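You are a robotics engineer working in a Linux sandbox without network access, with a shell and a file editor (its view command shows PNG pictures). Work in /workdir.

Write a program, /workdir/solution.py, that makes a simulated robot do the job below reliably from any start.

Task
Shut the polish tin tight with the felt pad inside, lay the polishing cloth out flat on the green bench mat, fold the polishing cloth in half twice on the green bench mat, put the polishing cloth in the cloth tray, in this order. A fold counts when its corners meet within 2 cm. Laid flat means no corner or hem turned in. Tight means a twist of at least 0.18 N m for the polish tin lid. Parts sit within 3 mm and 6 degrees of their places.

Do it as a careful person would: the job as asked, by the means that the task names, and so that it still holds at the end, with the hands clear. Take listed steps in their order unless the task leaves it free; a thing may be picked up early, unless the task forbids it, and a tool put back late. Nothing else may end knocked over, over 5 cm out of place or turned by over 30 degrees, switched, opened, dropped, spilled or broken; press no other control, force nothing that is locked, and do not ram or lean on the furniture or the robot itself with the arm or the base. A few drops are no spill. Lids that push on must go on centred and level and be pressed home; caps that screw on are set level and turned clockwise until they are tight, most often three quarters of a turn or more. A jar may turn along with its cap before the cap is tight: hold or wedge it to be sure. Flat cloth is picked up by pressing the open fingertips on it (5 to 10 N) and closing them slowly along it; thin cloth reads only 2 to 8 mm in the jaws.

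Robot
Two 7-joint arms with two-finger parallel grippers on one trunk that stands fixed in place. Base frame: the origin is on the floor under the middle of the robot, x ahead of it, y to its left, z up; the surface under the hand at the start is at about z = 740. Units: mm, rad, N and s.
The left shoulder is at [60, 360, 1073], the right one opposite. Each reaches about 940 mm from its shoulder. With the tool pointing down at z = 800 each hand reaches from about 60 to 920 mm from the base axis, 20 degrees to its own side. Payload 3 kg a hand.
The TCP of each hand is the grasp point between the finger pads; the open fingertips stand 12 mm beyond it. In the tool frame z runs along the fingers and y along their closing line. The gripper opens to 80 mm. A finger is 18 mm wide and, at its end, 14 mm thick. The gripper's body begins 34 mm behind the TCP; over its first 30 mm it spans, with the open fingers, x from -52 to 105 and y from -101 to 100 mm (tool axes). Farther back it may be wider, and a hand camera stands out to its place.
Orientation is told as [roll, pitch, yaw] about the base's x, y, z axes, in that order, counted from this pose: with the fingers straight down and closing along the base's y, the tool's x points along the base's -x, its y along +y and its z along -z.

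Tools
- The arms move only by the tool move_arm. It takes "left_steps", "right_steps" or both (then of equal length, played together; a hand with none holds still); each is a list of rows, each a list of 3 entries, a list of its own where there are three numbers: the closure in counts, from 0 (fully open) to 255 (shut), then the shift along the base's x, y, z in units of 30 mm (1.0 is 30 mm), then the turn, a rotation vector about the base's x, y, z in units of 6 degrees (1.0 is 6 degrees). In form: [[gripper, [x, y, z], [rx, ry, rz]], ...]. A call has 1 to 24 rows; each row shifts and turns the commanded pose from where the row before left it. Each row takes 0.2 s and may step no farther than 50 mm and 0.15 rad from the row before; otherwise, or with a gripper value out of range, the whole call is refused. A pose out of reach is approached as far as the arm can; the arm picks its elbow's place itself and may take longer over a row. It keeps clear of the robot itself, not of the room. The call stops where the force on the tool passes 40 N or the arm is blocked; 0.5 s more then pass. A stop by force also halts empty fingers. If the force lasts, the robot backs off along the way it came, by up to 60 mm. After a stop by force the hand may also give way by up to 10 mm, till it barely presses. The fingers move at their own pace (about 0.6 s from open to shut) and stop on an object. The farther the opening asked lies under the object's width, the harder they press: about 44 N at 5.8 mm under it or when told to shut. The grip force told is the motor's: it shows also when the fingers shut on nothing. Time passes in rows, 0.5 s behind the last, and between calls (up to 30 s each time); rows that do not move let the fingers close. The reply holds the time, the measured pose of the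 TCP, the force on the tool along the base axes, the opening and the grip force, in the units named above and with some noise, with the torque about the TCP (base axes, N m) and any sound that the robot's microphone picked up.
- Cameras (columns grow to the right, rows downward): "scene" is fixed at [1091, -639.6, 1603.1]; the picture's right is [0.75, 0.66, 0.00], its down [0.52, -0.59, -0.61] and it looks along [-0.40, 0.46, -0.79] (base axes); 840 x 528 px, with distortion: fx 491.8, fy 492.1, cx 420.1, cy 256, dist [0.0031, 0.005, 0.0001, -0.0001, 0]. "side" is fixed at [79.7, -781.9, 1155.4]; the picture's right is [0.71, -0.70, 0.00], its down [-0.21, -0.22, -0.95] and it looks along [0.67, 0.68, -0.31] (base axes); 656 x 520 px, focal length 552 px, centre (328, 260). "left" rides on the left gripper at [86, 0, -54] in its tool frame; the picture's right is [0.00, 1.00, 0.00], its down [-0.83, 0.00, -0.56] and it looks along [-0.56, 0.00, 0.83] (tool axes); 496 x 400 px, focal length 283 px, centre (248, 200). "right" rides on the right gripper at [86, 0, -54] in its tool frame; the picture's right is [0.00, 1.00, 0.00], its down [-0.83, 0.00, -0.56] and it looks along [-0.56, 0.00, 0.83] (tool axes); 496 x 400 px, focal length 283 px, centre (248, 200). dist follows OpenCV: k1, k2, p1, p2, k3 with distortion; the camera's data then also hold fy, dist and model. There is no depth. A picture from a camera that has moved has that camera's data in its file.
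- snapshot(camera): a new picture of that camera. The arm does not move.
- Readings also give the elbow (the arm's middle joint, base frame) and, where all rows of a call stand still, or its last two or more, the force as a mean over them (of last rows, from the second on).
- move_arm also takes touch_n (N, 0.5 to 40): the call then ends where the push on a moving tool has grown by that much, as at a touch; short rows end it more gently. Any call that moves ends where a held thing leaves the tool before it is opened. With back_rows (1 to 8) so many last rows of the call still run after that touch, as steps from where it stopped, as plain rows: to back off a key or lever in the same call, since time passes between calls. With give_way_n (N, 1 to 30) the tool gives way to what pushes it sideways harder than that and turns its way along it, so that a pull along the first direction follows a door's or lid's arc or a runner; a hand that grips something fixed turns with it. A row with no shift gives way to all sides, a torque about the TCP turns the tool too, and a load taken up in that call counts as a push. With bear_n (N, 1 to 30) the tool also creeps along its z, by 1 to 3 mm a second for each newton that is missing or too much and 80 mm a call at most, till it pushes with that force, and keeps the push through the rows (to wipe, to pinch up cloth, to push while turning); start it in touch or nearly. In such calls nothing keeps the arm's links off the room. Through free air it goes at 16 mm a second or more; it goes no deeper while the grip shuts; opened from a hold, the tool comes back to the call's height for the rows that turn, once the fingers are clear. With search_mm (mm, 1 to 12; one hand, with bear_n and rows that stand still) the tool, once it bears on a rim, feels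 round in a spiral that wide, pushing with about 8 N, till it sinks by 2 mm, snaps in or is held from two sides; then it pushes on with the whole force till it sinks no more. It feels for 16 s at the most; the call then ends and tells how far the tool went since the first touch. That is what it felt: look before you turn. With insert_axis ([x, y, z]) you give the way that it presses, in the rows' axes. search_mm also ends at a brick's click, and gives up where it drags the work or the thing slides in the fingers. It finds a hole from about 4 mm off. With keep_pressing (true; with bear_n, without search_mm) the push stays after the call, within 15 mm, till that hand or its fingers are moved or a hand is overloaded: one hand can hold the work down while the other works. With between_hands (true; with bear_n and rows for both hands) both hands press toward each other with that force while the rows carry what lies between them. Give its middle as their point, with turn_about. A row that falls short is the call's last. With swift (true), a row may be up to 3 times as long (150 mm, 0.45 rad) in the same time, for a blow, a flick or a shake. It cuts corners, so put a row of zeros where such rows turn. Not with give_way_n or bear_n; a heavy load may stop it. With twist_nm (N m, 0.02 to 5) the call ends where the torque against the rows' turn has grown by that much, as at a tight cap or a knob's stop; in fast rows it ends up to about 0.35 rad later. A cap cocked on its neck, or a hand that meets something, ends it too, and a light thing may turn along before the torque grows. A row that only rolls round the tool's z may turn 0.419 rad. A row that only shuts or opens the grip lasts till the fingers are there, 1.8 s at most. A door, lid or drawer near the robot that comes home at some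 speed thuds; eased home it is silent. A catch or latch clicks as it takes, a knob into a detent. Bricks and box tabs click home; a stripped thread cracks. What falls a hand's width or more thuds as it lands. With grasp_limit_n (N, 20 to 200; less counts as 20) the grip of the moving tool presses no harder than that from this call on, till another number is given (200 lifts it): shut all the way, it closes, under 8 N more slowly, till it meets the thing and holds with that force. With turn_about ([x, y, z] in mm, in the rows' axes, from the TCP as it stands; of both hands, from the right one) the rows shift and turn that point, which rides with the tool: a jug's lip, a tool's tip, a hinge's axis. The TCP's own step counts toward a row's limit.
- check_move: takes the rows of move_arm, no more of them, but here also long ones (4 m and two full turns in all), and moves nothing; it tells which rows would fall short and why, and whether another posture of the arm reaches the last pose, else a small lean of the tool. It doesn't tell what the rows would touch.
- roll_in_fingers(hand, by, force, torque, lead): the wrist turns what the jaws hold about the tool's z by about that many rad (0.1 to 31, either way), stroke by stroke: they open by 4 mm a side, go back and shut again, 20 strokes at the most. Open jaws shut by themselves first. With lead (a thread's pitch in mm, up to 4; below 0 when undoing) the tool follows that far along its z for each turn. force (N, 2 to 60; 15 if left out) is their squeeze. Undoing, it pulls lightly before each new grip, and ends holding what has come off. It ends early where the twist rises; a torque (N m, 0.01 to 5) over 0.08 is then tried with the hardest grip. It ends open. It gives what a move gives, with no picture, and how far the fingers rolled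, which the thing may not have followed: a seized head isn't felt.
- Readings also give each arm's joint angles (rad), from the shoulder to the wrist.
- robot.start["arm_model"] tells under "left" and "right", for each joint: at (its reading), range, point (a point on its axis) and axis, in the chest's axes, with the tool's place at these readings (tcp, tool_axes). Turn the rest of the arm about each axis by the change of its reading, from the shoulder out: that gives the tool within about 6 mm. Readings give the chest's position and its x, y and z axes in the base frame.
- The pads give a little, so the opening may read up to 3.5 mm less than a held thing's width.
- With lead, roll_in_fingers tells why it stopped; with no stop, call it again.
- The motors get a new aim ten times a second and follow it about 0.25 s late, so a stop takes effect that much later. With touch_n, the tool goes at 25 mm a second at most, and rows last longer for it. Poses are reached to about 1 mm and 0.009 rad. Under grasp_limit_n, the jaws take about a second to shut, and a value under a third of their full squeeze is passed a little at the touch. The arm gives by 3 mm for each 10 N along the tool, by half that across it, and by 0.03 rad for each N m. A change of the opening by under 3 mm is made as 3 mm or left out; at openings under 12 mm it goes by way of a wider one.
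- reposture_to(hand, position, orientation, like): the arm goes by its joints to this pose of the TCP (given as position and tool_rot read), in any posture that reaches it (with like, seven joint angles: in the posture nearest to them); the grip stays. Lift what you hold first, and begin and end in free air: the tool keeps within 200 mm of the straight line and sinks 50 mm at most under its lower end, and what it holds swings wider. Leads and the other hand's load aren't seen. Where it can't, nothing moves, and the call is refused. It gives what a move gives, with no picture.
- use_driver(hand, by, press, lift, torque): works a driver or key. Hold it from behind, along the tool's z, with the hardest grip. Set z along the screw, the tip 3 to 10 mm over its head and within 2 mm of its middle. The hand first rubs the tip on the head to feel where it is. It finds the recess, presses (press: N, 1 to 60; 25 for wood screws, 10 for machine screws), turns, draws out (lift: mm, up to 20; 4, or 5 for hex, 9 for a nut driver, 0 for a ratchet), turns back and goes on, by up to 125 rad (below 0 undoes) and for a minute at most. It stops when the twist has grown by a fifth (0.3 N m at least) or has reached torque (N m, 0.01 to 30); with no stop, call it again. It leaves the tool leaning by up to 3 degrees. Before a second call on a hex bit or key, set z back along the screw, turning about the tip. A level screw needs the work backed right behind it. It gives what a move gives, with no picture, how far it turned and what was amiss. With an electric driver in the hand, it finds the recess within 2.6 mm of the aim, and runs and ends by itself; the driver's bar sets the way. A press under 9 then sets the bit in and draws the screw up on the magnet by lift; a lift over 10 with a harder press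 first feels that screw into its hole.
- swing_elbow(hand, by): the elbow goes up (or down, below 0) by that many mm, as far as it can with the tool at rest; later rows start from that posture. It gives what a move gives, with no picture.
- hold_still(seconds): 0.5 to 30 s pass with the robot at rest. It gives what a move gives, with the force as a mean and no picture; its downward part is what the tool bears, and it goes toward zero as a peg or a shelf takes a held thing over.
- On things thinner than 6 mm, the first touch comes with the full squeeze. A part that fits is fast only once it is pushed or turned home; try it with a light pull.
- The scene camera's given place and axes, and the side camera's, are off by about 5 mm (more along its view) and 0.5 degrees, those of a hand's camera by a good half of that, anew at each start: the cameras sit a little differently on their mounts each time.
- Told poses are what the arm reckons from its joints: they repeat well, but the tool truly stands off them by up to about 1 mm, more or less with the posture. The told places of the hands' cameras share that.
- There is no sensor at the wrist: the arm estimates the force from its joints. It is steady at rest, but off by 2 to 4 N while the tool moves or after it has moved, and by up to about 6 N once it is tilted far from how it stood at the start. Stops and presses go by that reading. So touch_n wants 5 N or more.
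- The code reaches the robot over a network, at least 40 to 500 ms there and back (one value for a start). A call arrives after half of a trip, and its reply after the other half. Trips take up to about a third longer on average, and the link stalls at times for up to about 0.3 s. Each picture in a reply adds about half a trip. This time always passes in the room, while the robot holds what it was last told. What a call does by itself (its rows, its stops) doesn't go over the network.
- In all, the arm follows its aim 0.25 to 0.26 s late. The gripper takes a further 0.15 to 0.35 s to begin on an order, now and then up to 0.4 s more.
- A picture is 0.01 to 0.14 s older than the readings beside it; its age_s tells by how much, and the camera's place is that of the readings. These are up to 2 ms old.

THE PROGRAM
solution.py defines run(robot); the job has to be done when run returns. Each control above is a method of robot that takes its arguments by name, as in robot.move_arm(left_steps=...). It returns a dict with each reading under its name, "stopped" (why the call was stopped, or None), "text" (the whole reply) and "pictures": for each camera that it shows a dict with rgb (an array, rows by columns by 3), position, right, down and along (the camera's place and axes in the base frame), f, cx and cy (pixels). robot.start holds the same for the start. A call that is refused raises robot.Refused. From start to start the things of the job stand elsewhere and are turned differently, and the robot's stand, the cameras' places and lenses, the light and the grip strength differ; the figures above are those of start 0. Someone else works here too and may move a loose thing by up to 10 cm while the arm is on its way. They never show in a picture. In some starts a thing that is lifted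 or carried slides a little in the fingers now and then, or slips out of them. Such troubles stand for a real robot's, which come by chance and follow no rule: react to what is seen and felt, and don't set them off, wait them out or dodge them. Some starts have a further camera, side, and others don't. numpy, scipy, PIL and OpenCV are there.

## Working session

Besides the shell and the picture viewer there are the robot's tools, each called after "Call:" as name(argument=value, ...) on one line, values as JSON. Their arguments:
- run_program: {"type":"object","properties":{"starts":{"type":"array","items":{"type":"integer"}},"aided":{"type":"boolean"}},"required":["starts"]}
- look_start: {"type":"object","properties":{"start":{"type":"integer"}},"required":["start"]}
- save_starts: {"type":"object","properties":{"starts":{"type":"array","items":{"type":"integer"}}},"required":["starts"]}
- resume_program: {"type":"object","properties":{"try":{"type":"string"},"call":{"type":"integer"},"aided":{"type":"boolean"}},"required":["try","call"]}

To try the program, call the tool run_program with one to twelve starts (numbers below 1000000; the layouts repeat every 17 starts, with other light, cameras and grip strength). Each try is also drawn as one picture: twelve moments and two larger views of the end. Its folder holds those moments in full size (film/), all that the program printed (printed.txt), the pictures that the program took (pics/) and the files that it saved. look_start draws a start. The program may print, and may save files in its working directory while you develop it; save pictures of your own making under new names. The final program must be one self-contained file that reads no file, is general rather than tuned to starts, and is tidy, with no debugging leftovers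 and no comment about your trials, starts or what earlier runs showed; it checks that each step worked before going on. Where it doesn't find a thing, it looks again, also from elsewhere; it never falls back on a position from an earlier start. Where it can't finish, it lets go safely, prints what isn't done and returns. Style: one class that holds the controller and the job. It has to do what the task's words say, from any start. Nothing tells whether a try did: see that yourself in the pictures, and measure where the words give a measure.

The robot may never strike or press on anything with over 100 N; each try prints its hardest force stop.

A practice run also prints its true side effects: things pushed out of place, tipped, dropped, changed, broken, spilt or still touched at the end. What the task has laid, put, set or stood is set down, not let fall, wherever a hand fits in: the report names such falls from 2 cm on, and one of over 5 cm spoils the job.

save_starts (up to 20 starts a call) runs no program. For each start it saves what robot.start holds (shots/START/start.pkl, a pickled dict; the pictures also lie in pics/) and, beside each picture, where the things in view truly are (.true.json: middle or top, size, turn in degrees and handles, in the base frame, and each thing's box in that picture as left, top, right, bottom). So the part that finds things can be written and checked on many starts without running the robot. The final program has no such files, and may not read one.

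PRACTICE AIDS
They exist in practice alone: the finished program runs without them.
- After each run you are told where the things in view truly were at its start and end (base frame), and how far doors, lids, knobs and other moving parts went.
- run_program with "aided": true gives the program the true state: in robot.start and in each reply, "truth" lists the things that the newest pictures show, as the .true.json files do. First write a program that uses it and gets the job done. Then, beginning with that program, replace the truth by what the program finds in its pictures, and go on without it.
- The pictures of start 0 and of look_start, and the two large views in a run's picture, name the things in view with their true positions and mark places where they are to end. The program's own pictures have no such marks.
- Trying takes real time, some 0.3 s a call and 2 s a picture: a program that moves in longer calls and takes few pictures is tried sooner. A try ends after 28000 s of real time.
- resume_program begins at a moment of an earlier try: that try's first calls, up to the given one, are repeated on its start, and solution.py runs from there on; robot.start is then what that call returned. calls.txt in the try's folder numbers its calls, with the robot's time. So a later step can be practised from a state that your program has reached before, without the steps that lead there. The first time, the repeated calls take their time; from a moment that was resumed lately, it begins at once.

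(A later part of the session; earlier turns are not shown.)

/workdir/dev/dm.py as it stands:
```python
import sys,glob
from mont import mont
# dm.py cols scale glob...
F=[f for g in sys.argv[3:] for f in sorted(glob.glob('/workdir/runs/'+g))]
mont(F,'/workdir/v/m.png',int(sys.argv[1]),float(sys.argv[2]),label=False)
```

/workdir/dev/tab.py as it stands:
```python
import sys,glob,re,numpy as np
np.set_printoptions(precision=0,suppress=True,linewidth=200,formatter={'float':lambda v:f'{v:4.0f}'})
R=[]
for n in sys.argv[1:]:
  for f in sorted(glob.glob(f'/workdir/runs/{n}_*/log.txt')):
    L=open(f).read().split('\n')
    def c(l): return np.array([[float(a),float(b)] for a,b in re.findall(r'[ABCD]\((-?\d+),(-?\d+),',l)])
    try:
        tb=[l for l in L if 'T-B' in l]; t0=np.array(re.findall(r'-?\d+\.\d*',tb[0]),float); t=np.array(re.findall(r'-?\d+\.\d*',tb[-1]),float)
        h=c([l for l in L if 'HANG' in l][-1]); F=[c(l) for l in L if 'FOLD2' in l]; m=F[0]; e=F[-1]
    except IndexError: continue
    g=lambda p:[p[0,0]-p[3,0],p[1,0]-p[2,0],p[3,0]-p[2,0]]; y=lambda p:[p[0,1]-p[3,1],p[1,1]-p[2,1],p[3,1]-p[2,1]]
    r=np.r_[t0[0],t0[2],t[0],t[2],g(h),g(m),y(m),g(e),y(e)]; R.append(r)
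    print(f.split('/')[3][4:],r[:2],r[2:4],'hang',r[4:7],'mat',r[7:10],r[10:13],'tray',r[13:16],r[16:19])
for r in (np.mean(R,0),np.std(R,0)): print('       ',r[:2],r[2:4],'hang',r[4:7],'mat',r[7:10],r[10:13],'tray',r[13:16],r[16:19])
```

```bash
cd /workdir; cat src/h_tray* src/i_job*
```

```text
    # ------------------------------------------------------- putting the cloth away

    def take_corner(self, spot, way):
        """Squeeze the folded cloth's closed corner from both sides, the fingertips skimming the mat."""
        axes = tool_axes(bearing(way))
        self.move({"left": [self.parked("left")], "right": [(at(spot, 830.0), axes, 58.0)]})
        self.move({"right": [(at(spot, 790.0), axes, 58.0)]}, settle=3)
        unloaded = {"right": self.load("right")}
        self.move({"right": [(at(spot, 761.0), axes, 58.0)]}, step=10.0, settle=3)
        self.press_down({"right": 6.0}, unloaded)
        self.play({"right": [(58.0, [0, 0, 1.8], STILL)] + [(58.0, STILL, STILL)] * 2 + [(0.0, STILL, STILL)]})
        self.play({"right": [(0.0, STILL, STILL)] + [(0.0, [0, 0, 2.0], STILL)] * 2 + [(0.0, STILL, STILL)] * 3})
        print("  raked", self.width("right"), self.position("right"))
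        return self.holds_cloth("right")

    def draw_into_tray(self, outline, tray, depth):
        """Draw the folded cloth by its closed corner over the tray's rim and let it go inside."""
        angle = (cv2.minAreaRect(outline)[2] + 55.0) % 90.0 - 55.0
        way, across = heading(angle - 45.0), heading(angle + 45.0)
        reach = (outline @ way).max()
        flanks = outline[np.abs(outline @ way - reach + 18.0) < 1.5] @ across
        print("  tray", tray.ravel(), "angle", angle)
        if self.take_corner((reach - depth) * way + (flanks.min() + flanks.max()) / 2 * across, way):
            start, goal = self.position("right"), tray.mean(0) + [62.0, -84.0]
            path = [(start + at(5.0 * way, 30.0), None, None), (at(start[:2] + 35.0 * way, 805.0), None, None)]
            path *= bool(start[1] > tray[1, 1])
            path += [(at(goal - back * heading(-60.0), z), tool_axes(-43.0), None) for back, z in TRAY_PATH
                     if back == 0.0 or (goal - back * heading(-60.0))[1] < start[1]]
            self.move({"right": path}, step=12.0)
        self.let_go(["right"], 20.0)

    def centre_in_tray(self, outline, tray):
        """Press two spread fingertips on the cloth, and slide and turn it till it lies square in the tray."""
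        centre, _, angle = cv2.minAreaRect(outline)
        turn = -((angle + 45.0) % 90.0 - 45.0)
        axes, shift = tool_axes(-turn / 2), tray.mean(0) - centre
        print("  centre", shift, turn)
        self.move({"right": [(at(centre, z), axes, 60.0) for z in (830.0, 772.0)]}, step=30.0)
        count = int(min(max(np.linalg.norm(shift) / 4.0, abs(turn) / 2.5), 15.0)) + 1
        glide = (60.0, at(shift / count, 0.0), [0.0, 0.0, np.radians(turn / count)])
        self.play({"right": [(60.0, STILL, STILL)] * 8 + [glide] * count}, bear_n=7.0, insert_axis=[0, 0, -1])
        self.rise(["right"], 60.0)

    def put_away(self):
        """Bring the folded cloth into the tray; False if it came out of its folds on the mat."""
        spot = self.mat[0] + [CLOTH_SIDE / 2, CLOTH_SIDE / 2]
        beside = np.array([self.mat[:, 0].mean(), self.mat[0, 1] - 150.0])
        for attempt in range(7):
            rim = self.find("cloth tray", "blue", TRAY_RIM_Z, beside, 50.0)
            tray = np.array([rim.min(0), rim.max(0)], float)
            outline = self.find("cloth", "yellow", CLOTH_Z + 3.0, spot, 60.0)
            folded = self.is_rectangle(outline, CLOTH_SIDE / 2, CLOTH_SIDE / 2)
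            margin = min((outline - tray[0]).min(), (tray[1] - outline).min())
            print("  margin", margin)
            if margin > 10.0 - attempt and folded:
                return True
            if margin > 10.0:
                raise RuntimeError("the cloth has come out of its folds in the tray")
            if margin > -45.0:
                self.centre_in_tray(outline, tray)
                spot = tray.mean(0)
            elif folded or outline[:, 1].min() < tray[1, 1]:
                self.draw_into_tray(outline, tray, CORNER_DEPTH + 4.0 * min(attempt, 2))
                spot = self.position("right")[:2] + [-60.0, CLOTH_SIDE / 4]
            else:
                return False
        raise RuntimeError("the cloth does not lie inside the tray")

    # --------------------------------------------------------------- the job

    def prepare(self):
        """Calibrate the hand cameras and find the mat."""
        for hand in HANDS:
            picture = self.robot.start["pictures"][hand]
            for _ in range(3):
                if self.calibrate(hand, picture):
                    break
                self.rise([hand], -40.0, settle=2)
                picture = self.robot.snapshot(camera=hand)["pictures"][hand]
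        outline = self.find("bench mat", "green", MAT_Z, np.array([750.0, 0.0]), 25.0)
        self.mat = np.array([outline.min(0), outline.max(0)], float)

    def fold_and_put_away(self):
        """Do the cloth's steps; whenever a fold goes wrong, lay the cloth flat and begin again."""
        for _ in range(5):
            self.steps_done = 1
            corners = self.lay_flat()
            self.steps_done = 2
            doubled = self.fold_across(corners) and self.match_corners()
            if doubled and self.fold_along(*doubled):
                self.steps_done = 3
                if self.put_away():
                    self.steps_done = 4
                    return
        self.steps_done = 2
        raise RuntimeError("the folds do not come out even")

    def withdraw(self):
        """Set down whatever is still held, and park both hands."""
        for hand in HANDS:
            if self.opening[hand] == 0.0 and self.width(hand) > 1.2:
                self.move({hand: [(at(self.position(hand), 758.0), None, None)]}, step=5.0, touch_n=8.0)
                self.move({hand: [(None, None, min(self.width(hand) + 20.0, OPEN))]}, settle=3)
            if self.position(hand)[2] < HOVER_Z:
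                self.rise([hand], 70.0)
        self.move({hand: [self.parked(hand)] for hand in HANDS})

    def run(self):
        try:
            self.prepare()
            self.shut_tin()
            self.fold_and_put_away()
        except (RuntimeError, ValueError, self.robot.Refused) as problem:
            print(f"Stopped: {problem}. Not done: {'; '.join(STEPS[self.steps_done:])}.")
        self.withdraw()
```

```bash
cd /workdir; cat src/b_motion* src/c_camera* src/e_spread*
```

```text
    # ------------------------------------------------------------------ arms

    def position(self, hand):
        return np.array(self.reading[hand + "_position"], float)

    def axes(self, hand):
        return Rotation.from_euler("xyz", self.reading[hand + "_tool_rot"]).as_matrix() @ TOOL_DOWN

    def yaw(self, hand):
        """The hand's turn about the vertical, counted within the wrist's range."""
        low = -235.0 if hand == "left" else -125.0
        return (bearing(-self.axes(hand)[:, 0]) - low) % 360.0 + low

    def width(self, hand):
        return self.reading[hand + "_grip_width"]

    def load(self, hand):
        """The upward force on a hand, as a mean where the last move ended at rest."""
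        return self.reading.get(hand + "_mean force", self.reading[hand + "_force"])[2]

    def play(self, rows, **options):
        """Play rows of (opening, shift, rotation vector in rad) for each hand; tell whether all were played."""
        for first in range(0, len(next(iter(rows.values()))), 24):
            steps = {}
            for hand, own in rows.items():
                own = own[first:first + 24]
                self.opening[hand] = own[-1][0]
                steps[hand + "_steps"] = [
                    [closure(opening), (np.array(shift) / 30.0).tolist(), (np.degrees(turn) / 6.0).tolist()]
                    for opening, shift, turn in own]
            self.reading = self.robot.move_arm(**steps, **options)
            if self.reading["stopped"] or "out of reach" in self.reading["text"]:
                return False
        return True

    def free_elbow(self, hand):
        """Bend back an elbow that went through straight at full reach, which keeps its hand from coming home."""
        joints = np.array(self.reading[hand + "_joint angles"])
        if joints[3] < STRAIGHT_ELBOW and self.position(hand)[2] > 780.0:
            place = self.position(hand) + at(-40.0 * unit((self.position(hand) - SHOULDER[hand])[:2]), 40.0)
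            self.reading = self.robot.reposture_to(
                hand=hand, position=place.tolist(), orientation=list(self.reading[hand + "_tool_rot"]),
                like=(joints + [0, -0.5, 0, 1.0, 0, -0.5, 0]).tolist())

    def move(self, paths, step=48.0, settle=0, **options):
        """Go straight through each hand's list of (position, axes, opening); None keeps a value."""
        for hand in paths:
            self.free_elbow(hand)
        now = {hand: (self.position(hand), self.axes(hand), self.opening[hand]) for hand in paths}
        rows = {hand: [] for hand in paths}
        for goals in zip(*paths.values()):
            legs = {}
            for hand, goal in zip(paths, goals):
                goal = tuple(old if new is None else new for old, new in zip(now[hand], goal))
                turn = Rotation.from_matrix(goal[1] @ now[hand][1].T).as_rotvec()
                legs[hand] = (goal[2], goal[0] - now[hand][0], turn)
                now[hand] = goal
            count = max(int(max(np.linalg.norm(shift) / step, np.linalg.norm(turn) / 0.14)) + 1
                        for _, shift, turn in legs.values())
            for hand, (opening, shift, turn) in legs.items():
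                rows[hand] += [(opening, shift / count, turn / count)] * count
        for hand in rows:
            rows[hand] += [(now[hand][2], STILL, STILL)] * settle
        return self.play(rows, **options)

    def rise(self, hands, height, **options):
        return self.move({hand: [(self.position(hand) + [0, 0, height], None, None)] for hand in hands}, **options)

    @staticmethod
    def within_reach(hand, position, axes):
        """Whether the wrist, 207 mm behind the TCP and 88 mm off its axis, lies within the arm's length."""
        wrist = position - 207.0 * axes[:, 2] - SHOULDER[hand]
        along = wrist @ axes[:, 2]
        return np.hypot(along, np.linalg.norm(wrist - along * axes[:, 2]) - 88.0) <= 702.0

    def lean_to_reach(self, hand, position, yaw=None, most=45):
        """The least lean away from the shoulder that reaches a place, and the tool's axes with it."""
        outward = bearing(position - SHOULDER[hand])
        for lean in range(most + 1):
            axes = tool_axes(outward if yaw is None else yaw, lean, outward)
            if self.within_reach(hand, position, axes):
                break
        return lean, axes

    # --------------------------------------------------------------- cameras

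    def calibrate(self, hand, picture):
        """Find a hand camera's mount error and colour cast from the fingers' dark pads and grey metal."""
        share = np.linspace(0.15, 0.85, 12)[:, None]
        half = self.width(hand) / 2
        edges = []
        for side in (-1, 1):
            outer, inner = side * (half + 8.6), side * (half + 7.3)
            for start, end in (([9, outer, 11.5], [9, outer, -7]), ([9, inner, -7], [-9, inner, -7])):
                edges.append(np.array(start) * (1 - share) + np.array(end) * share)
        points = np.vstack(edges) - CAMERA_PLACE
        sides = np.sign(points[:, 1])
        centre = np.array([picture["cx"], picture["cy"]]) - 0.5

        def pixels(shift, turn=STILL):
            seen = (points - shift) @ Rotation.from_rotvec(turn).as_matrix() @ CAMERA_AXES.T
            return centre + picture["f"] * seen[..., :2] / seen[..., 2:]

        def slope(image, spots):
            return map_coordinates(cv2.Sobel(image, cv2.CV_32F, 1, 0), [spots[..., 1], spots[..., 0]], order=1)

        grey = cv2.GaussianBlur(picture["rgb"].astype(np.float32).mean(2), (0, 0), 0.8)
        shifts = np.array(list(itertools.product(np.arange(-12.0, 12.1, 0.8), repeat=3)))
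        contrast = slope(cv2.GaussianBlur(np.log(grey + 10), (0, 0), 1.5), pixels(shifts[:, None])) * sides
        shift = shifts[np.sqrt(contrast.clip(0)).mean(1).argmax()]
        found = pixels(shift)
        across = np.arange(-4.0, 4.1, 0.25)
        profile = slope(grey, found[:, None] + np.outer(across, [1, 0])) * sides[:, None]
        weight = (profile - 0.5 * profile.max(1, keepdims=True)).clip(1e-9)
        found[:, 0] += weight @ across / weight.sum(1)

        def misfit(error):
            model = pixels(error[:3], error[3:]).reshape(4, -1, 2)
            normals = np.array([unit(edge[-1] - edge[0])[::-1] * [1, -1] for edge in model])
            distances = ((found.reshape(model.shape) - model) * normals[:, None]).sum(2)
            return np.r_[distances.ravel(), error[:3] / 3.0, error[3:] / 0.005]

        fit = least_squares(misfit, np.r_[shift, STILL], loss="soft_l1", x_scale=[1, 1, 1, 0.01, 0.01, 0.01])
        if np.median(np.abs(fit.fun[:-6])) > 0.5:
            return False
        columns, rows = np.round(found + np.outer(sides, [6, 0])).astype(int).T
        metal = picture["rgb"][rows, columns].mean(0)
        self.mount[hand], self.white[hand] = fit.x, metal / metal.mean()
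        return True

    def look(self, hand):
        """A new picture of a hand's camera, with the camera's place and axes corrected."""
        picture = self.robot.snapshot(camera=hand)["pictures"][hand]
        tool = np.array([picture["right"], picture["down"], picture["along"]]).T @ CAMERA_AXES
        error = self.mount[hand]
        return {"rgb": (picture["rgb"] / self.white[hand]).astype(np.float32),
                "place": np.array(picture["position"]) + tool @ error[:3],
                "axes": CAMERA_AXES @ Rotation.from_rotvec(error[3:]).as_matrix().T @ tool.T,
                "centre": np.array([picture["cx"], picture["cy"]]) - 0.5,
                "focal": picture["f"]}

    @staticmethod
    def colours(view, spots, z):
        """The colours seen at a 2-d array of level spots at a height; NaN where the picture doesn't reach."""
        seen = (np.dstack([spots, np.full(spots.shape[:2], z)]) - view["place"]) @ view["axes"].T
        pixels = (view["centre"] + view["focal"] * seen[..., :2] / seen[..., 2:].clip(1.0)).astype(np.float32)
        return cv2.remap(view["rgb"], pixels[..., 0], pixels[..., 1], cv2.INTER_LINEAR,
                         borderValue=(np.nan,) * 3)

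    def plan_view(self, view, low, high, z):
        """The picture as seen from above at 1 mm a pixel: columns are x and rows are y, from the low corner on."""
        spots = np.dstack(np.meshgrid(np.arange(low[0], high[0]), np.arange(low[1], high[1])))
        return self.colours(view, spots, z)

    @staticmethod
    def painted(rgb, colour):
        red, green, blue = np.moveaxis(np.nan_to_num(rgb), -1, 0)
        if colour == "yellow":
            return (red > 1.02 * green) & (blue < 0.85 * green)
        if colour == "green":
            return (green > 1.15 * red + 2) & (green > 1.05 * blue)
        return (blue > 1.6 * red + 8) & (blue > 1.15 * green)

    @staticmethod
    def outline(mask, low):
        """The outline of the largest patch of a plan view's mask, or None."""
        mask = cv2.medianBlur(mask.astype(np.uint8), 3)
        contours = cv2.findContours(mask, cv2.RETR_EXTERNAL, cv2.CHAIN_APPROX_NONE)[0]
        largest = max(contours, key=cv2.contourArea, default=None)
        if largest is None or cv2.contourArea(largest) < 2500:
            return None
        return (largest[:, 0] + low).astype(np.float32)

    # ------------------------------------------------------- laying the cloth flat

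    def parked(self, hand):
        return at((640.0, 0.85 * SHOULDER[hand][1]), 940.0), tool_axes(), None

    def view_from_above(self, spot):
        """Look down on a spot of the bench with the right hand's camera, the left hand out of the way."""
        self.move({"left": [self.parked("left")],
                   "right": [(at(spot - [75, 0], 1040.0), tool_axes(0, -10), OPEN)]})
        return self.look("right")

    def patch(self, views, colour, z):
        """The outline of what has that colour in all the views."""
        low, high = np.array([480.0, -620.0]), np.array([1060.0, 330.0])
        masks = [self.painted(self.plan_view(view, low, high, z), colour) for view in views]
        return self.outline(np.all(masks, axis=0), low)

    def find(self, name, colour, z, spot, off_centre):
        """The outline of a coloured thing, looked for from above a spot and then from either side of it."""
        for spot in spot + np.array([[0, 0], [0, 180], [0, -180]]):
            for _ in range(3):
                self.view = self.view_from_above(spot)
                outline = self.patch([self.view], colour, z)
                if outline is None:
                    break
                middle = (outline.min(0) + outline.max(0)) / 2
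                if np.linalg.norm(middle - spot) < off_centre:
                    return outline
                spot = middle
        raise RuntimeError(f"the {name} is not found")

    def find_cloth(self, spot):
        return self.find("cloth", "yellow", CLOTH_Z, spot, 140.0)

    @staticmethod
    def stroke(hand, outline, spot, shift, depth):
        """A drag by a shift, begun as near to a spot as the depth inside the outline and the hand's reach allow."""
        low = outline.min(0) - 2
        mask = np.zeros((np.ptp(outline, axis=0) + 5).astype(int)[::-1], np.uint8)
        cv2.fillPoly(mask, [np.round(outline - low).astype(np.int32)], 1)
        depths = cv2.distanceTransform(mask, cv2.DIST_L2, cv2.DIST_MASK_PRECISE)
        starts = np.argwhere(depths >= min(depth, depths.max()))[:, ::-1] + low
        stretch = np.linalg.norm([starts - SHOULDER[hand][:2], starts + shift - SHOULDER[hand][:2]], axis=2).max(0)
        start = starts[(np.linalg.norm(starts - spot, axis=1) + 10.0 * (stretch - DRAG_REACH).clip(0)).argmin()]
        return start, start + shift

    def drag(self, strokes, force=7.0):
        """Press shut fingertips on the cloth and slide it; strokes maps a hand to (from, to)."""
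        paths = {hand: [self.parked(hand)] * 3 for hand in HANDS}
        for hand, (start, end) in strokes.items():
            far = max(start, end, key=lambda spot: np.linalg.norm(spot - SHOULDER[hand][:2]))
            lean, axes = self.lean_to_reach(hand, at(far, 765.0), most=26)
            sine, cosine = np.sin(np.radians(lean)), np.cos(np.radians(lean))
            edge = FINGERTIP * sine - FINGER_HALF_WIDTH * cosine * (lean > 3)
            spot = start - edge * unit(far - SHOULDER[hand][:2])
            height = CLOTH_Z + 8.0 + FINGERTIP * cosine + FINGER_HALF_WIDTH * sine
            slant = unit(end - start) * 30.0 * (np.linalg.norm(end - start) > 60.0)
            paths[hand] = [(at(spot + slant, 820.0), axes, 0.0), (at(spot + slant, height + 25.0), axes, 0.0),
                           (at(spot, height), axes, 0.0)]
        if not self.move(paths):
            self.rise(strokes, 40.0)
            return
        count = min(int(max(np.linalg.norm(end - start) for start, end in strokes.values()) / 8.0) + 1, 18)
        self.play({hand: [(0.0, STILL, STILL)] * 6 + [(0.0, at((end - start) / count, 0), STILL)] * count
                   for hand, (start, end) in strokes.items()}, bear_n=force, insert_axis=[0, 0, -1])
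        self.rise(strokes, 40.0)

    @staticmethod
    def corner(outline, place):
        """The sharp tip of an outline that is nearest to a place and on that side of the cloth, or None."""
        winding, angles = np.sign(cv2.contourArea(outline, True)), []
        for span in (16, 9):
            back, ahead = np.roll(outline, span, axis=0) - outline, np.roll(outline, -span, axis=0) - outline
            angles.append(np.degrees(np.arctan2(winding * (ahead[:, 0] * back[:, 1] - ahead[:, 1] * back[:, 0]),
                                                (ahead * back).sum(1))) % 360.0)
        angles = np.mean(angles, axis=0)
        spokes = outline - outline.mean(0)
        facing = spokes @ unit(place - outline.mean(0)) > 0.75 * np.linalg.norm(spokes, axis=1)
        tips = np.flatnonzero(facing & (angles < 128.0) & (angles <= minimum_filter1d(angles, 19, mode="wrap")))
        if not len(tips):
            return None
        best = tips[np.linalg.norm(outline[tips] - place, axis=1).argmin()]
        return (outline[best] - unit(back[best] + ahead[best])).astype(float)

    def corners_near(self, outline, places):
        """The outline's tips at the places where corners are expected; a place itself where it shows none."""
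        tips = [self.corner(outline, place) for place in places]
        return np.array([place if tip is None or np.linalg.norm(tip - place) > 15.0 else tip
                         for place, tip in zip(places, tips)])

    @staticmethod
    def hem_dent(outline, first, second, outward):
        """The point where the hem between two corner places stays farthest short of them, and by how much."""
        share = (outline - first) @ (second - first) / np.sum((second - first) ** 2)
        short = (first - outline) @ outward
        hem = np.flatnonzero((np.abs(share - 0.5) < 0.38) & (short < CLOTH_SIDE / 3))
        if not len(hem):
            return (first + second) / 2, 0.0
        hem = hem[short[hem] > short[hem].max() - 1.5]
        deepest = hem[np.abs(share[hem] - np.median(share[hem])).argmin()]
        return outline[deepest].astype(float), short[deepest]

    def spreading_strokes(self, outline, places, slack):
        """The drags that bring the cloth nearer to lying flat with its corners at the places; none if it does."""
        cover = cv2.contourArea(outline) / CLOTH_SIDE ** 2
        if cover < 0.45:
            strokes = {}
            for hand, side, edge in (("left", 1, self.mat[1]), ("right", -1, self.mat[0])):
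                tip = outline[(side * outline[:, 1]).argmax()]
                strokes[hand] = self.stroke(hand, outline, tip, np.array([0.0, edge[1] - side * 11.0 - tip[1]]), 10.0)
            return strokes
        faults, tucked = [], []
        for place, diagonal in zip(places, DIAGONALS):
            outermost = outline[(outline @ diagonal).argmax()]
            corner = self.corner(outline, place)
            if cover > 0.78 and (corner is None or np.linalg.norm(outermost - corner) > 70.0):
                tucked.append((place, unit(diagonal), (place - outermost) @ unit(diagonal)))
                continue
            corner = outermost if corner is None else corner
            faults.append((np.linalg.norm(place - corner), corner, place - corner))
        if tucked and all(size < 25.0 for size, _, _ in faults):
            place, outward, flap = tucked[0]
            start = place - outward * (2.0 * flap + 35.0)
            return {"left" if outward[1] > 0 else "right": (start, start - outward * (2.0 * flap + 25.0))}
        if max(size for size, _, _ in faults) < 25.0:
            for index in (0, 1, 3):
                outward = (DIAGONALS[index] + DIAGONALS[(index + 1) % 4]) / 2
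                spot, short = self.hem_dent(outline, places[index], places[(index + 1) % 4], outward)
                faults.append((short, spot, outward * short))
        strokes = {}
        for size, spot, miss in sorted(faults, key=lambda fault: -fault[0]):
            hand = "left" if spot[1] + miss[1] > places[:, 1].mean() else "right"
            clear = hand not in strokes and all(np.linalg.norm(spot - start) > 300.0 for start, _ in strokes.values())
            if clear and size > (4.5 if strokes else slack):
                strokes[hand] = self.stroke(hand, outline, spot, miss + 3.0 * unit(miss), 6.0 if size > 60.0 else 14.0)
        return strokes

    def lay_flat(self):
        """Drag the cloth's corners and hems out till it lies flat and square on the mat; give its corners."""
        middle = self.mat.mean(0)
        half = CLOTH_SIDE / 2
        centre = np.array([self.mat[0, 0] + half + 18.0,
                           np.clip(0.0, self.mat[0, 1] + half + 35.0, self.mat[1, 1] - half - 35.0)])
        places = centre + DIAGONALS * half - np.outer(DIAGONALS[:, 0], [0.0, SHEAR])
        for attempt in range(30):
            outline = self.find_cloth(middle)
            if 0.45 < cv2.contourArea(outline) / CLOTH_SIDE ** 2 < 0.75:
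                self.move({"right": [(at(middle - [0, 150], 980.0), tool_axes(60), OPEN)]}, settle=1)
                shared = self.patch([self.view, self.look("right")], "yellow", CLOTH_Z)
                outline = outline if shared is None else shared
            strokes = self.spreading_strokes(outline, places, np.interp(attempt, [13, 25], [7.0, 14.0]))
            if not strokes:
                return self.corners_near(outline, places)
            self.drag(strokes)
        raise RuntimeError("the cloth does not lie flat")
```

```bash
cd /workdir; cat dev/e103.py; cat dev/var.sh; cat dev/sum.sh; cat dev/m2.sh; cat dev/stg.py; ls dev; ls runs | tail -5; ls runs/$(ls runs | tail -1)
```

```text
class D(Dev):
    def pinch(s,grips,*a):
        P=np.array(s.robot.truth['polishing cloth']['own_corners']); ok=PolishJob.pinch(s,grips,*a)
        s.look('left'); Q=np.array(s.robot.truth['polishing cloth']['own_corners']); print('PULL',np.linalg.norm((P-Q)[:,:2],axis=1)); return ok
    def fold_along(s,*a):
        ok=super().fold_along(*a); fin2(s); return ok
    def take_corner(s,*a):
        ok=super().take_corner(*a); s.look('right'); stage(s,'squeezed'); return ok
    def let_go(s,hands,*a):
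        if len(hands)==1: s.look('right'); stage(s,'arrived')
        super().let_go(hands,*a)
    def draw_into_tray(s,o,t,w):
        stage(s,'before'); super().draw_into_tray(o,t,w); fin(s,t.mean(0)); stage(s,'released')
    def centre_in_tray(s,o,t):
        super().centre_in_tray(o,t); fin(s,t.mean(0))
    def shut_tin(s):
        if TIN_TOO: super().shut_tin()
def stage(s,name):
    P=np.array(s.robot.truth['polishing cloth']['own_corners'])[:,:2]
    print('   stage',name,P[0]-P[3],P[1]-P[2],P[3]-P[2])

class E(D):
    def lay_flat(s):
        s.rounds=getattr(s,'rounds',0)+1
        if s.rounds>ROUNDS: raise RuntimeError('one round only')
        return super().lay_flat()
TIN_TOO=0;ROUNDS=1
TINS=np.array([[645,238],[726,248],[696,284],[674,251],[687,235],[633,241],[674,214],[658,248],[634,258],[665,236],[677,254],[643,227]])
def run(robot):
    j=E(Spy(robot)); t=j.robot.truth['polish tin']; t=np.array(t['centre'][:2])
    i=int(np.linalg.norm(TINS-t,axis=1).argmin()); v={}
    for k,options in enumerate(VARS): v.update(options[(i//int(np.prod([len(o) for o in VARS[:k]])))%len(options)])
    globals().update(v); print('WIPE1',','.join(f'{k[:4]}{x}' for k,x in v.items()).replace(' ','')); j.run()
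#!/bin/bash
# var.sh exp start 'A=1;B=2'
cd /workdir/dev; ./m2.sh $1 $2; echo "$3" >> /workdir/solution.py; echo "print('VAR $3')" >> /workdir/solution.py
python tab.py $1; for r in /workdir/runs/$1_*; do L=$r/log.txt; echo $(basename $r | cut -c10-) $(grep WIPE1 $L) m$(grep -c ' match ' $L) e$(grep ' edges' $L | tail -1 | tr -d '[]' | awk '{printf "%.0f,%.0f",$3,$5}') w$(grep "pinched" $L | tail -1| sed 's/[^0-9. ]//g') $(grep PULL $L | tail -1 | sed -E 's/\.[0-9]*//g') max $(grep FOLD2 $L | awk '{print $NF}') $(grep -E 'raked|Stopped' $L | cut -c1-40 | awk '{print $1,$2}') $(grep -c 'stop=stop' $L)st $(grep -c 'left the tool' $L)slip; done; grep -l Traceback /workdir/runs/$1_*/printed.txt; python dm.py 8 0.6 "$1_*/d*_fold2.png" "$1_*/d*_tray.png"
#!/bin/bash
# m2.sh exp.py [start whose calibration a resumed run uses]
cd /workdir/dev
cat /workdir/src/[a-y]_*.py h.py > /workdir/solution.py
python - "$2" >> /workdir/solution.py <<'P'
import sys,glob
from off import *
s=sys.argv[1] or '0'
for r in sorted(glob.glob(f'/workdir/runs/*_start{s}')):
    if os.path.exists(r+'/pics/000_left.png') and os.path.exists(r+'/pics/000_right.png'):
        j=job2(r); print('CAL =',{h:(j.mount[h].tolist(),j.white[h].tolist()) for h in HANDS}); break
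P
cat $1 >> /workdir/solution.py
import sys,glob,re,numpy as np
np.set_printoptions(precision=1,suppress=True,linewidth=220)
num=lambda l:np.array(re.findall(r'-?\d+\.?\d*',l),float)
R=[];W=[]
for n in sys.argv[1:]:
  for f in sorted(glob.glob(f'/workdir/runs/{n}_*/log.txt')):
    L=open(f).read().split('\n')
    try:
        st=[num([l for l in L if 'stage '+k in l][0 if k=='before' else -1]) for k in ('before','squeezed','arrived','released')]
        P=num([l for l in L if ' TRUE (' in l][-1].split('TRUE')[1])[:12].reshape(4,3)[:,:2]
        w=num([l for l in L if 'raked' in l][-1])[0]
    except IndexError: continue
    st.append(np.r_[P[0]-P[3],P[1]-P[2],P[3]-P[2]])
    if np.abs(st[0]).max()>30: continue
    R.append(st); W.append(w)
R=np.array(R); W=np.array(W); print(len(R),'ADx ADy BCx BCy DCx DCy')
print('before',R[:,0].mean(0),R[:,0].std(0))
for i,k in enumerate(('squeezed','arrived','released','centred')): d=R[:,i+1]-R[:,i]; print(k,d.mean(0),d.std(0))
print('end',R[:,-1].mean(0),R[:,-1].std(0))
d=R[:,-1]-R[:,0]
for nm,m in (('thin',W<3.2),('thick',W>=3.2)): print(nm,m.sum(),d[m].mean(0),d[m].std(0))
all.sh
base.py
cal.py
col.py
disc.py
dm.py
ds.pkl
ds.py
ds2.py
ds3.py
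e1.py
e10.py
e100.py
e101.py
e102.py
e103.py
e11.py
e12.py
e13.py
e14.py
e15.py
e16.py
e17.py
e18.py
e19.py
e2.py
e20.py
e21.py
e22.py
e23.py
e24.py
e25.py
e26.py
e27.py
e28.py
e29.py
e3.py
e30.py
e31.py
e32.py
e33.py
e34.py
e35.py
e36.py
e37.py
e38.py
e39.py
e4.py
e40.py
e41.py
e42.py
e43.py
e44.py
e45.py
e46.py
e47.py
e48.py
e49.py
e5.py
e50.py
e51.py
e52.py
e53.py
e54.py
e55.py
e56.py
e57.py
e58.py
e59.py
e6.py
e60.py
e61.py
e62.py
e63.py
e64.py
e65.py
e66.py
e67.py
e68.py
e69.py
e7.py
e70.py
e71.py
e72.py
e73.py
e74.py
e75.py
e76.py
e77.py
e78.py
e79.py
e8.py
e80.py
e81.py
e82.py
e84.py
e85.py
e86.py
e87.py
e88.py
e89.py
e9.py
e90.py
e91.py
e92.py
e93.py
e94.py
e95.py
e96.py
e97.py
e98.py
e99.py
f2.sh
final.sh
full.sh
h.py
last.sh
lastn.sh
len.py
len2.py
m2.sh
mix.py
mk.sh
mont.py
names.py
off.py
r2.sh
reg.py
show.py
stg.py
sum.sh
t1.py
t2.py
t3.py
t4.py
tab.py
tin.sh
tops.sh
tr.py
var.sh
vis.py
181_start1041
181_start1042
181_start1043
181_start1044
181_start1045
calls.txt
d006_spread.png
d013_spread.png
d020_spread.png
d027_spread.png
d032_spread.png
d037_spread.png
d042_spread.png
d047_spread.png
d052_spread.png
d057_spread.png
d062_spread.png
d067_spread.png
d072_spread.png
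d090_folded.png
d098_folded.png
d126_fold2.png
d145_tray.png
d156_tray.png
film
film.png
log.txt
pics
printed.txt
solution.py
```

```bash
cd /workdir/dev; cat tab.py; cat h.py; for r in 178 179 180 181; do bash sum.sh $r 2>/dev/null; done
```

```text
import sys,glob,re,numpy as np
np.set_printoptions(precision=0,suppress=True,linewidth=200,formatter={'float':lambda v:f'{v:4.0f}'})
R=[]
for n in sys.argv[1:]:
  for f in sorted(glob.glob(f'/workdir/runs/{n}_*/log.txt')):
    L=open(f).read().split('\n')
    def c(l): return np.array([[float(a),float(b)] for a,b in re.findall(r'[ABCD]\((-?\d+),(-?\d+),',l)])
    try:
        tb=[l for l in L if 'T-B' in l]; t0=np.array(re.findall(r'-?\d+\.\d*',tb[0]),float); t=np.array(re.findall(r'-?\d+\.\d*',tb[-1]),float)
        h=c([l for l in L if 'HANG' in l][-1]); F=[c(l) for l in L if 'FOLD2' in l]; m=F[0]; e=F[-1]
    except IndexError: continue
    g=lambda p:[p[0,0]-p[3,0],p[1,0]-p[2,0],p[3,0]-p[2,0]]; y=lambda p:[p[0,1]-p[3,1],p[1,1]-p[2,1],p[3,1]-p[2,1]]
    r=np.r_[t0[0],t0[2],t[0],t[2],g(h),g(m),y(m),g(e),y(e)]; R.append(r)
    print(f.split('/')[3][4:],r[:2],r[2:4],'hang',r[4:7],'mat',r[7:10],r[10:13],'tray',r[13:16],r[16:19])
for r in (np.mean(R,0),np.std(R,0)): print('       ',r[:2],r[2:4],'hang',r[4:7],'mat',r[7:10],r[10:13],'tray',r[13:16],r[16:19])


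import pickle, time
np.set_printoptions(precision=1, suppress=True, linewidth=200)
class Spy:
    def __init__(s, robot):
        s._r = robot; s.start = robot.start; s.Refused = robot.Refused; s.n = 0; s.truth = {}; s.take(robot.start); s.t = 0; s.loud = False
    def take(s, rep):
        T = rep.get('truth')
        if T:
            T = T['things'] if isinstance(T, dict) else T
            for x in T: s.truth[x['name']] = x
    def __getattr__(s, name):
        f = getattr(s._r, name)
        def call(**kw):
            rep = f(**kw); s.n += 1; s.take(rep); s.t = rep.get('time', s.t)
            extra = [l for l in rep['text'].split('\n') if not l.startswith(('left_','right_','time','chest','left joints','right joints','stopped in'))]
            if name == 'move_arm' and (rep['stopped'] or 'out of reach' in rep['text'] or s.loud):
                print(f"  [{s.n}] stop={str(rep['stopped'])[:60]}", *[(h[0], rep[h+'_position'], rep[h+'_force'], rep[h+'_grip_width']) for h in HANDS if h+'_steps' in kw], ' | '.join(extra)[:200].replace('out of reach, approached as far as the arm can','OOR'))
            return rep
        return call
def cloth(j, tag=''):
    c = j.robot.truth.get('polishing cloth')
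    if not c: return
    P = np.array(c['own_corners'])
    print(f"  [{j.robot.n} t={j.robot.t}] {tag} TRUE", ' '.join(f"({p[0]:.0f},{p[1]:.0f},{p[2]-744:.0f})" for p in P), 'open', c['lies_open'], 'top', c['top_z'])
    return P
def keep(name, obj): pickle.dump(obj, open(name + '.pkl', 'wb'))
def begin(robot, cls=None):
    j = (cls or PolishJob)(Spy(robot))
    if robot.start.get('time', 0) < 0.5 and 'pictures' in robot.start and all(h in robot.start['pictures'] for h in HANDS):
        for h in HANDS: j.calibrate(h, robot.start['pictures'][h])
    else:
        for h in HANDS:
            if j.reading[h + '_finger_force'] > 5: j.opening[h] = 0.0
        for h, (m, w) in CAL.items(): j.mount[h], j.white[h] = np.array(m), np.array(w)
    return j
_log = open('log.txt', 'w'); say = print
def print(*a, **k): say(*a, file=_log, flush=True)
def top(j, v, z=CLOTH_Z, low=(540,-290), high=(990,190)):
    im = np.nan_to_num(j.plan_view(v, np.array(low,float), np.array(high,float), z)).clip(0,255).astype(np.uint8)[...,::-1].copy()
    return im, np.array(low)
def px(p, low): return tuple(np.round(np.array(p[:2])-low).astype(int).tolist())
def dump(j, im, name):
    im = im.transpose(1,0,2)[::-1,::-1].copy(); cv2.putText(im, f'{name} c{j.robot.n}', (4,14), 0, 0.5, (0,255,255), 1)
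    cv2.imwrite(f'd{j.robot.n:03d}_{name}.png', im)
class Dev(PolishJob):
    def look(s, h):
        s.v = super().look(h); return s.v
    def view_from_above(s, spot):
        s.va = super().view_from_above(spot); return s.va
    def spreading_strokes(s, o, places, slack):
        st = super().spreading_strokes(o, places, slack); P = cloth(s, 'spread'); c = np.array([q if (q := s.corner(o, p)) is not None else [0,0] for p in places])
        print('     cover %.3f' % (cv2.contourArea(o)/CLOTH_SIDE**2), 'seen-true', (c-P[:,:2]).ravel() if P is not None else c.ravel(), {h[0]: np.r_[a,b-a] for h,(a,b) in st.items()})
        im, low = top(s, s.va)
        for p in c: cv2.circle(im, px(p,low), 3, (255,0,0), 1)
        for p in places: cv2.circle(im, px(p,low), 2, (255,255,255), -1)
        for a,b in st.values(): cv2.arrowedLine(im, px(a,low), px(b,low), (0,0,255), 2)
        dump(s, im, 'spread'); return st
    def pinch(s, grips, *a):
        ok = super().pinch(grips, *a); print("  pinch", [(h, s.width(h)) for h in grips]); return ok
    def lay_over(s, crease, angle, *a):
        P = np.array(s.robot.snapshot(camera='left') and s.robot.truth['polishing cloth']['own_corners']) if s.robot.truth else np.zeros((4,3))
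        L = s.position('left'); d = unit((s.position('right') - L)[:2]); n = np.array([-d[1], d[0]])
        print(f'  [{s.robot.n}] HANG', ' '.join(f"{k}({(p[:2]-L[:2])@d:.0f},{(p[:2]-L[:2])@n:.0f},z{p[2]-744:.0f})" for k,p in zip('ABCD',P)))
        return super().lay_over(crease, angle, *a)
    def folded_corners(s, way):
        o, t = super().folded_corners(way); P = cloth(s, 'folded'); print('     tips', t.ravel())
        if P is not None and np.linalg.norm(P[0]-P[1]) > 150: gaps(P, way)
        im, low = top(s, s.va); dump(s, im, 'folded'); return o, t
def gaps(P, d):
    n = np.array([-d[1], d[0]]); f = lambda a, b: np.array([(P[a,:2]-P[b,:2])@d, (P[a,:2]-P[b,:2])@n])
    print('     T-B', f(0,3), f(1,2))
def survey(j, name, d=None):
    v = j.view_from_above(np.array([765,-50.])); P = cloth(j, name); im, low = top(j, v)
    if P is not None:
        for p, c in zip(P, ((255,0,0),(0,0,255),(255,0,255),(255,255,0))): cv2.circle(im, px(p,low), 2, c, 1)
        if d is not None: gaps(P, d)
    dump(j, im, name); return v
def shot(j, cam, name):
    p = j.robot.snapshot(camera=cam)['pictures'][cam]; im = p['rgb'][...,::-1]
    if cam == 'side': im = im[200:470,130:490]
    if cam == 'scene': im = im[110:420,300:660]
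    cv2.imwrite(f'd{j.robot.n:03d}_{name}.png', cv2.resize(im, None, fx=480/im.shape[1], fy=480/im.shape[1], interpolation=cv2.INTER_AREA))
def gaps2(P):
    d = heading(-8); n = heading(82); c = P[:,:2].mean(0)
    print('     FOLD2', ' '.join(f"{k}({(p[:2]-c)@d:.0f},{(p[:2]-c)@n:.0f},z{p[2]-744:.0f})" for k,p in zip('ABCD',P)), 'max %.1f' % max(np.linalg.norm(a-b) for a in P for b in P))

def fin(j, c):
    v=j.view_from_above(c); P=cloth(j); im,low=top(j,v,low=(630,-550),high=(900,-280))
    for p, k in zip(P, ((255,0,0),(0,0,255),(255,0,255),(255,255,0))): cv2.circle(im, px(p,low), 2, k, 1)
    dump(j,im,'tray'); gaps2(P)
def fin2(j, name='fold2'):
    v=j.view_from_above(np.array([700,-120.])); P=cloth(j); im,low=top(j,v,low=(565,-255),high=(835,15))
    for p, k in zip(P, ((255,0,0),(0,0,255),(255,0,255),(255,255,0))): cv2.circle(im, px(p,low), 2, k, 1)
    dump(j,im,name); gaps2(P)
start1000 [  29   31] [  31   -0] hang [ -18  -12 -334] mat [  36   18   57] [   7    2  311] tray [  36   18   57] [   7    2  311]
start1001 [  -5   -4] [  -5   -5] hang [  -8    6   20] mat [  -9    2   14] [  -3   -9    0] tray [ -15   -6   17] [ -15   -6    2]
start1002 [  -5   -6] [  -2    3] hang [  20   20  -12] mat [   9   15  -10] [   8    3   -2] tray [   9    8  -12] [   2    0   -1]
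start1003 [  -4   -7] [   5    1] hang [   5   16  -10] mat [   2   14  -16] [   4   -1   -5] tray [  -3    7  -12] [  -1   -1   -5]
start1004 [  44   29] [  44    3] hang [ -16  -16 -339] mat [  46   18   54] [  -9   -1  321] tray [  46   18   54] [  -9   -1  321]
start1005 [  -3   -4] [   4    4] hang [  15   15   21] mat [  20   12    4] [  -6  -10    0] tray [  13    7    6] [ -16  -18   -3]
start1006 [  -6   -6] [  -6   -5] hang [ -13   -5    4] mat [ -16   -7    4] [  -2  -11    1] tray [ -20  -13    3] [  -5   -1    1]
start1007 [  28   31] [  29   -4] hang [   3   -6   -1] mat [   7  -13   -3] [   9  -25   -2] tray [   4  -23   -5] [   4  -26   -1]
start1008 [  -5   -7] [   3    2] hang [  -3    6    9] mat [ -10    0    5] [   2    2    4] tray [ -11   -7    7] [  -1   -1    3]
start1009 [  10   28] [ -13   -4] hang [ -11   -7   -1] mat [ -13  -11   -6] [   1   -8    3] tray [ -14  -13   -4] [  -3   -7    1]
start1010 [  -8   30] [  -9   -6] hang [ -10  -10   -7] mat [  -7  -10    0] [  -3   -8    3] tray [  -7  -10   -1] [ -17  -10    0]
start1011 [  -7   29] [  -5   -6] hang [  -8  -10   -4] mat [  -9   -9   -5] [  -2   -8    1] tray [  -6  -10   -2] [  -9  -11    0]
        [   6   12] [   6   -1] hang [  -4   -0  -54] mat [   5    2    8] [   0   -6   53] tray [   3   -2    9] [  -5   -7   52]
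        [  17   18] [  17    4] hang [  12   12  127] mat [  19   12   22] [   5    8  118] tray [  20   13   22] [   8    8  118]
1000 WIPE1 1 m3 e0,0 w 0.0 PULL [0 0 0 1] max 331.6 Stopped: the 23st 0slip
1001 WIPE1 0 m2 e15,18 w 7.2 PULL [5 6 0 3] max 15.6 25.2 24.5 raked 2.9 1st 0slip
1002 WIPE1 2 m2 e16,18 w 3.2 1.5 PULL [30 15 12 27] max 26.1 19.4 20.5 raked 2.0 1st 0slip
1003 WIPE1 2 m2 e20,22 w 2.9 1.7 PULL [25 18 16 20] max 30.0 21.6 22.4 raked 3.5 0st 0slip
1004 WIPE1 0 m4 e0,0 w 0.0 PULL [0 0 0 0] max 327.4 Stopped: the 15st 0slip
1005 WIPE1 2 m2 e20,24 w 4.3 2.5 PULL [19 19 17 20 ] max 26.0 27.9 raked 3.0 1st 0slip
1006 WIPE1 0 m2 e12,16 w 6.6 9.6 PULL [18 14 16 21] max 16.6 20.3 raked 3.9 0st 0slip
1007 WIPE1 1 m2 e18,0 w 2.1 2.3 PULL [18 14 15 18] max 37.3 36.7 36.9 raked 2.6 0st 0slip
1008 WIPE1 2 m2 e18,22 w 3.4 7.0 PULL [22 17 14 21] max 10.6 14.6 14.5 raked 4.2 0st 0slip
1009 WIPE1 1 m3 e18,22 w 3.6 2.2 PULL [20 16 14 24] max 20.6 18.3 18.2 raked 2.9 0st 0slip
1010 WIPE1 0 m3 e16,21 w 6.1 2.3 PULL [17 17 14 19] max 15.0 15.0 19.3 19.1 raked 0.0 raked 3.4 1st 0slip
1011 WIPE1 0 m3 e16,21 w 6.2 2.4 PULL [15 18 16 20] max 13.4 15.3 15.7 raked 4.4 1st 0slip
156 m0 e w max 16.6 1st 0slip
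start1017 [  -5   -7] [  -8   -5] hang [   1   -6   -5] mat [  -3   -9    0] [   2  -11    2] tray [  -8  -10    1] [  -7  -11    1]
start1018 [  -2   -7] [  -2   -6] hang [  -8   -8  -16] mat [ -15  -10  -14] [  -4   -2    5] tray [ -17  -13  -13] [  -6   -5    0]
start1019 [  -3   -6] [  -6   -4] hang [   1   -5   -2] mat [  -5  -11   -2] [  -1   -3    8] tray [ -15  -17    4] [ -15   -7   -3]
start1020 [  -6   -8] [  -5   -7] hang [  -5   -1   -8] mat [ -10   -5   -9] [   0    0    4] tray [ -11   -9   -8] [  -8   -2    1]
start1021 [  -7   -6] [  -5   -5] hang [   2   -5  -15] mat [  -5   -6  -14] [   0   -2    7] tray [ -14   -7  -17] [  -1   -6   -9]
start1022 [  -3   -6] [  -6   -4] hang [   3   -6   -8] mat [  -6   -8  -13] [  -1   -5    5] tray [ -14  -14  -18] [  -8   -9   -8]
start1023 [  -5   -4] [  -4   -5] hang [   7   -7   -9] mat [  -3   -9   -4] [   1   -3    5] tray [ -14  -13   -2] [ -18   -3   -1]
start1024 [  -2   -6] [  -4   -5] hang [  -9   -8   -8] mat [ -13  -11  -10] [  -1   -3    2] tray [ -11  -14   -8] [  -4   -2    3]
start1025 [  -7   -5] [  -8   -5] hang [  -5   -2   20] mat [  -4    2   23] [  -3  -16    1] tray [ -15  -11   33] [ -19  -19   -5]
start1026 [  -4   -6] [  -4   -5] hang [  -7   -5    8] mat [ -13   -4    3] [   0   -2    5] tray [ -18   -2   10] [  -2  -12    1]
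start1027 [  10   -6] [  -6   -5] hang [  -8    0   14] mat [  -9    1   10] [   1   -8    1] tray [ -22   -2   10] [ -16   -2  -11]
start1028 [  -5   -9] [  -4   -8] hang [ -10   -7  -10] mat [ -13  -12  -13] [  -3   -2    9] tray [ -17  -17  -13] [  -8   -4   -2]
        [  -3   -6] [  -5   -5] hang [  -3   -5   -3] mat [  -8   -7   -4] [  -1   -5    4] tray [ -15  -11   -2] [  -9   -7   -3]
        [   4    1] [   2    1] hang [   5    3   11] mat [   4    4   11] [   2    4    3] tray [   4    5   14] [   6    5    4]
1017 WIPE1 HEM_0.3,TENS1.0,CORN18.0 m2 e12,15 w 4.0 2.0 PULL [19 17 17 22] max 16.6 16.4 16.5 raked 7.2 1st 0slip
1018 WIPE1 HEM_0.3,TENS4.5,CORN18.0 m2 e11,15 w 6.9 10.0 PULL [17 16 16 19] max 29.4 30.3 30.1 raked 4.1 0st 0slip
1019 WIPE1 HEM_3.8,TENS4.5,CORN18.0 m2 e13,16 w 4.2 2.0 PULL [18 17 13 21] max 14.2 22.4 21.4 raked 4.6 1st 0slip
1020 WIPE1 HEM_0.3,TENS1.0,CORN24.0 m2 e14,17 w 4.6 8.7 PULL [19 16 17 21] max 19.2 19.4 19.8 raked 2.7 1st 0slip
1021 WIPE1 HEM_0.3,TENS4.5,CORN24.0 m2 e14,16 w 4.2 8.4 PULL [17 18 19 18] max 20.6 31.4 32.6 raked 4.5 Stopped: the 0st 0slip
1022 WIPE1 HEM_3.8,TENS4.5,CORN24.0 m2 e12,15 w 4.4 2.1 PULL [17 17 14 19] max 20.0 34.5 35.7 raked 4.4 Stopped: the 0st 0slip
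1023 WIPE1 HEM_0.3,TENS1.0,CORN18.0 m2 e13,16 w 3.8 2.4 PULL [17 16 18 16] max 9.7 25.3 24.8 raked 3.5 0st 0slip
1024 WIPE1 HEM_0.3,TENS4.5,CORN18.0 m2 e12,15 w 4.4 10.4 PULL [17 13 13 19] max 22.6 19.5 19.3 raked 4.0 1st 0slip
1025 WIPE1 HEM_3.8,TENS4.5,CORN18.0 m2 e13,14 w 6.1 1.6 PULL [15 14 17 17] max 27.0 46.1 45.8 raked 3.8 0st 0slip
1026 WIPE1 HEM_0.3,TENS1.0,CORN24.0 m2 e13,16 w 4.3 2.3 PULL [19 15 13 20 ] max 13.3 19.6 18.0 raked 3.1 Stopped: the 0st 0slip
1027 WIPE1 HEM_0.3,TENS4.5,CORN24.0 m2 e14,18 w 4.6 8.4 PULL [19 14 13 22] max 13.2 30.5 29.2 raked 3.2 0st 0slip
1028 WIPE1 HEM_3.8,TENS4.5,CORN24.0 m2 e12,16 w 5.9 10.1 PULL [19 16 15 20] max 26.6 31.3 31.6 raked 6.2 0st 0slip
start1034 [   9   -6] [  -6   -4] hang [   0   -4   -8] mat [  -5   -7   -2] [   2   -4    1] tray [  -3   -7   -1] [  -6   -5    1]
start1035 [  -4   -4] [  -3   -4] hang [  -8   -3    5] mat [ -15   -7    1] [  -1   -8    1] tray [ -16  -12    0] [  -5   -4    1]
start1036 [  -4   -6] [  -7   -5] hang [  -8   -5   -8] mat [ -11   -8   -6] [   1   -3    5] tray [ -12  -10   -3] [  -7   -2    2]
start1037 [  -5   -5] [  -6   -4] hang [   1   -4   10] mat [   2   -9    9] [  -2  -18    0] tray [  -7  -17   24] [  -3  -13    2]
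start1038 [  -5   -4] [  -5   -3] hang [  -6   -2    0] mat [ -10   -3   -9] [   0    2    3] tray [ -12   -6  -15] [   2    4    5]
start1039 [  -3   -8] [  -4   -5] hang [ -10   -3   -4] mat [ -11   -6    1] [   0   -8    0] tray [ -12   -8    0] [  -5   -4    0]
start1040 [  -5   -3] [  -5   -2] hang [ -10   -4   -2] mat [ -10   -4   -1] [   1  -11    3] tray [  -7   -7   -1] [  -8  -11    1]
start1041 [  -4   -5] [  -6   -5] hang [ -10   -4   -4] mat [ -11   -9   -6] [   1   -5    2] tray [ -10  -14   -2] [  -4   -4    0]
start1042 [  -5   -8] [  -7   -7] hang [  -2   -1   20] mat [   1   -5   24] [   0  -14    1] tray [  -4   -6   31] [  -1  -11    2]
start1043 [  -5   -6] [  -5   -4] hang [ -13    2   -5] mat [ -19   -7   -5] [  -3   -5    0] tray [ -16  -11   -6] [ -11   -3    1]
start1044 [  -4   -7] [  -4   -5] hang [ -10   -8   -1] mat [ -13  -10   -5] [   0  -12    2] tray [ -14  -20   -7] [  -3   -4    1]
start1045 [  -5   -6] [  -4   -6] hang [ -12   -6    6] mat [ -12   -7    1] [  -1  -13    1] tray [ -15  -10    3] [  -4   -8    0]
        [  -3   -6] [  -5   -5] hang [  -7   -4    1] mat [ -10   -7    0] [  -0   -8    2] tray [ -11  -11    2] [  -5   -5    1]
        [   4    1] [   1    1] hang [   4    2    8] mat [   6    2    9] [   1    5    1] tray [   4    4   12] [   3    4    1]
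1034 WIPE1 TENS-1.5,CORN6.0 m2 e15,19 w 4.1 2.2 PULL [16 14 14 19] max 8.1 9.0 raked 2.1 0st 0slip
1035 WIPE1 TENS-4.5,CORN6.0 m2 e13,16 w 4.2 2.1 PULL [17 16 14 20 ] max 15.2 16.6 16.4 raked 2.1 2st 0slip
1036 WIPE1 TENS-1.5,CORN9.0 m2 e12,16 w 6.1 2.1 PULL [16 18 16 19] max 18.8 15.3 15.6 raked 2.4 1st 0slip
1037 WIPE1 TENS-4.5,CORN9.0 m2 e12,16 w 6.4 1.7 PULL [15 13 13 16] max 26.2 44.3 44.0 raked 3.6 0st 0slip
1038 WIPE1 TENS-1.5,CORN6.0 m2 e14,17 w 3.4 2.1 PULL [21 15 16 19] max 20.1 27.9 raked 2.3 0st 0slip
1039 WIPE1 TENS-4.5,CORN6.0 m2 e13,16 w 4.5 2.1 PULL [19 14 14 21] max 11.4 13.7 raked 2.1 0st 0slip
1040 WIPE1 TENS-1.5,CORN9.0 m2 e14,17 w 3.7 2.3 PULL [19 16 16 24 ] max 16.6 14.4 13.7 raked 6.0 1st 0slip
1041 WIPE1 TENS-4.5,CORN9.0 m2 e11,15 w 3.8 1.9 PULL [18 16 16 21] max 18.2 15.1 14.2 raked 3.8 2st 0slip
1042 WIPE1 TENS-1.5,CORN6.0 m2 e13,16 w 4.4 1.7 PULL [15 16 16 19] max 34.2 41.2 39.9 raked 3.1 0st 0slip
1043 WIPE1 TENS-4.5,CORN6.0 m2 e13,16 w 4.2 2.2 PULL [16 16 13 17] max 24.0 24.2 24.0 raked 2.4 1st 0slip
1044 WIPE1 TENS-1.5,CORN9.0 m2 e12,16 w 4.1 2.0 PULL [17 17 19 20] max 18.7 18.5 21.2 raked 0.0 raked 3.2 0st 0slip
1045 WIPE1 TENS-4.5,CORN9.0 m2 e13,16 w 3.9 2.1 PULL [19 17 17 22 ] max 15.7 16.6 15.4 raked 2.1 1st 0slip
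```

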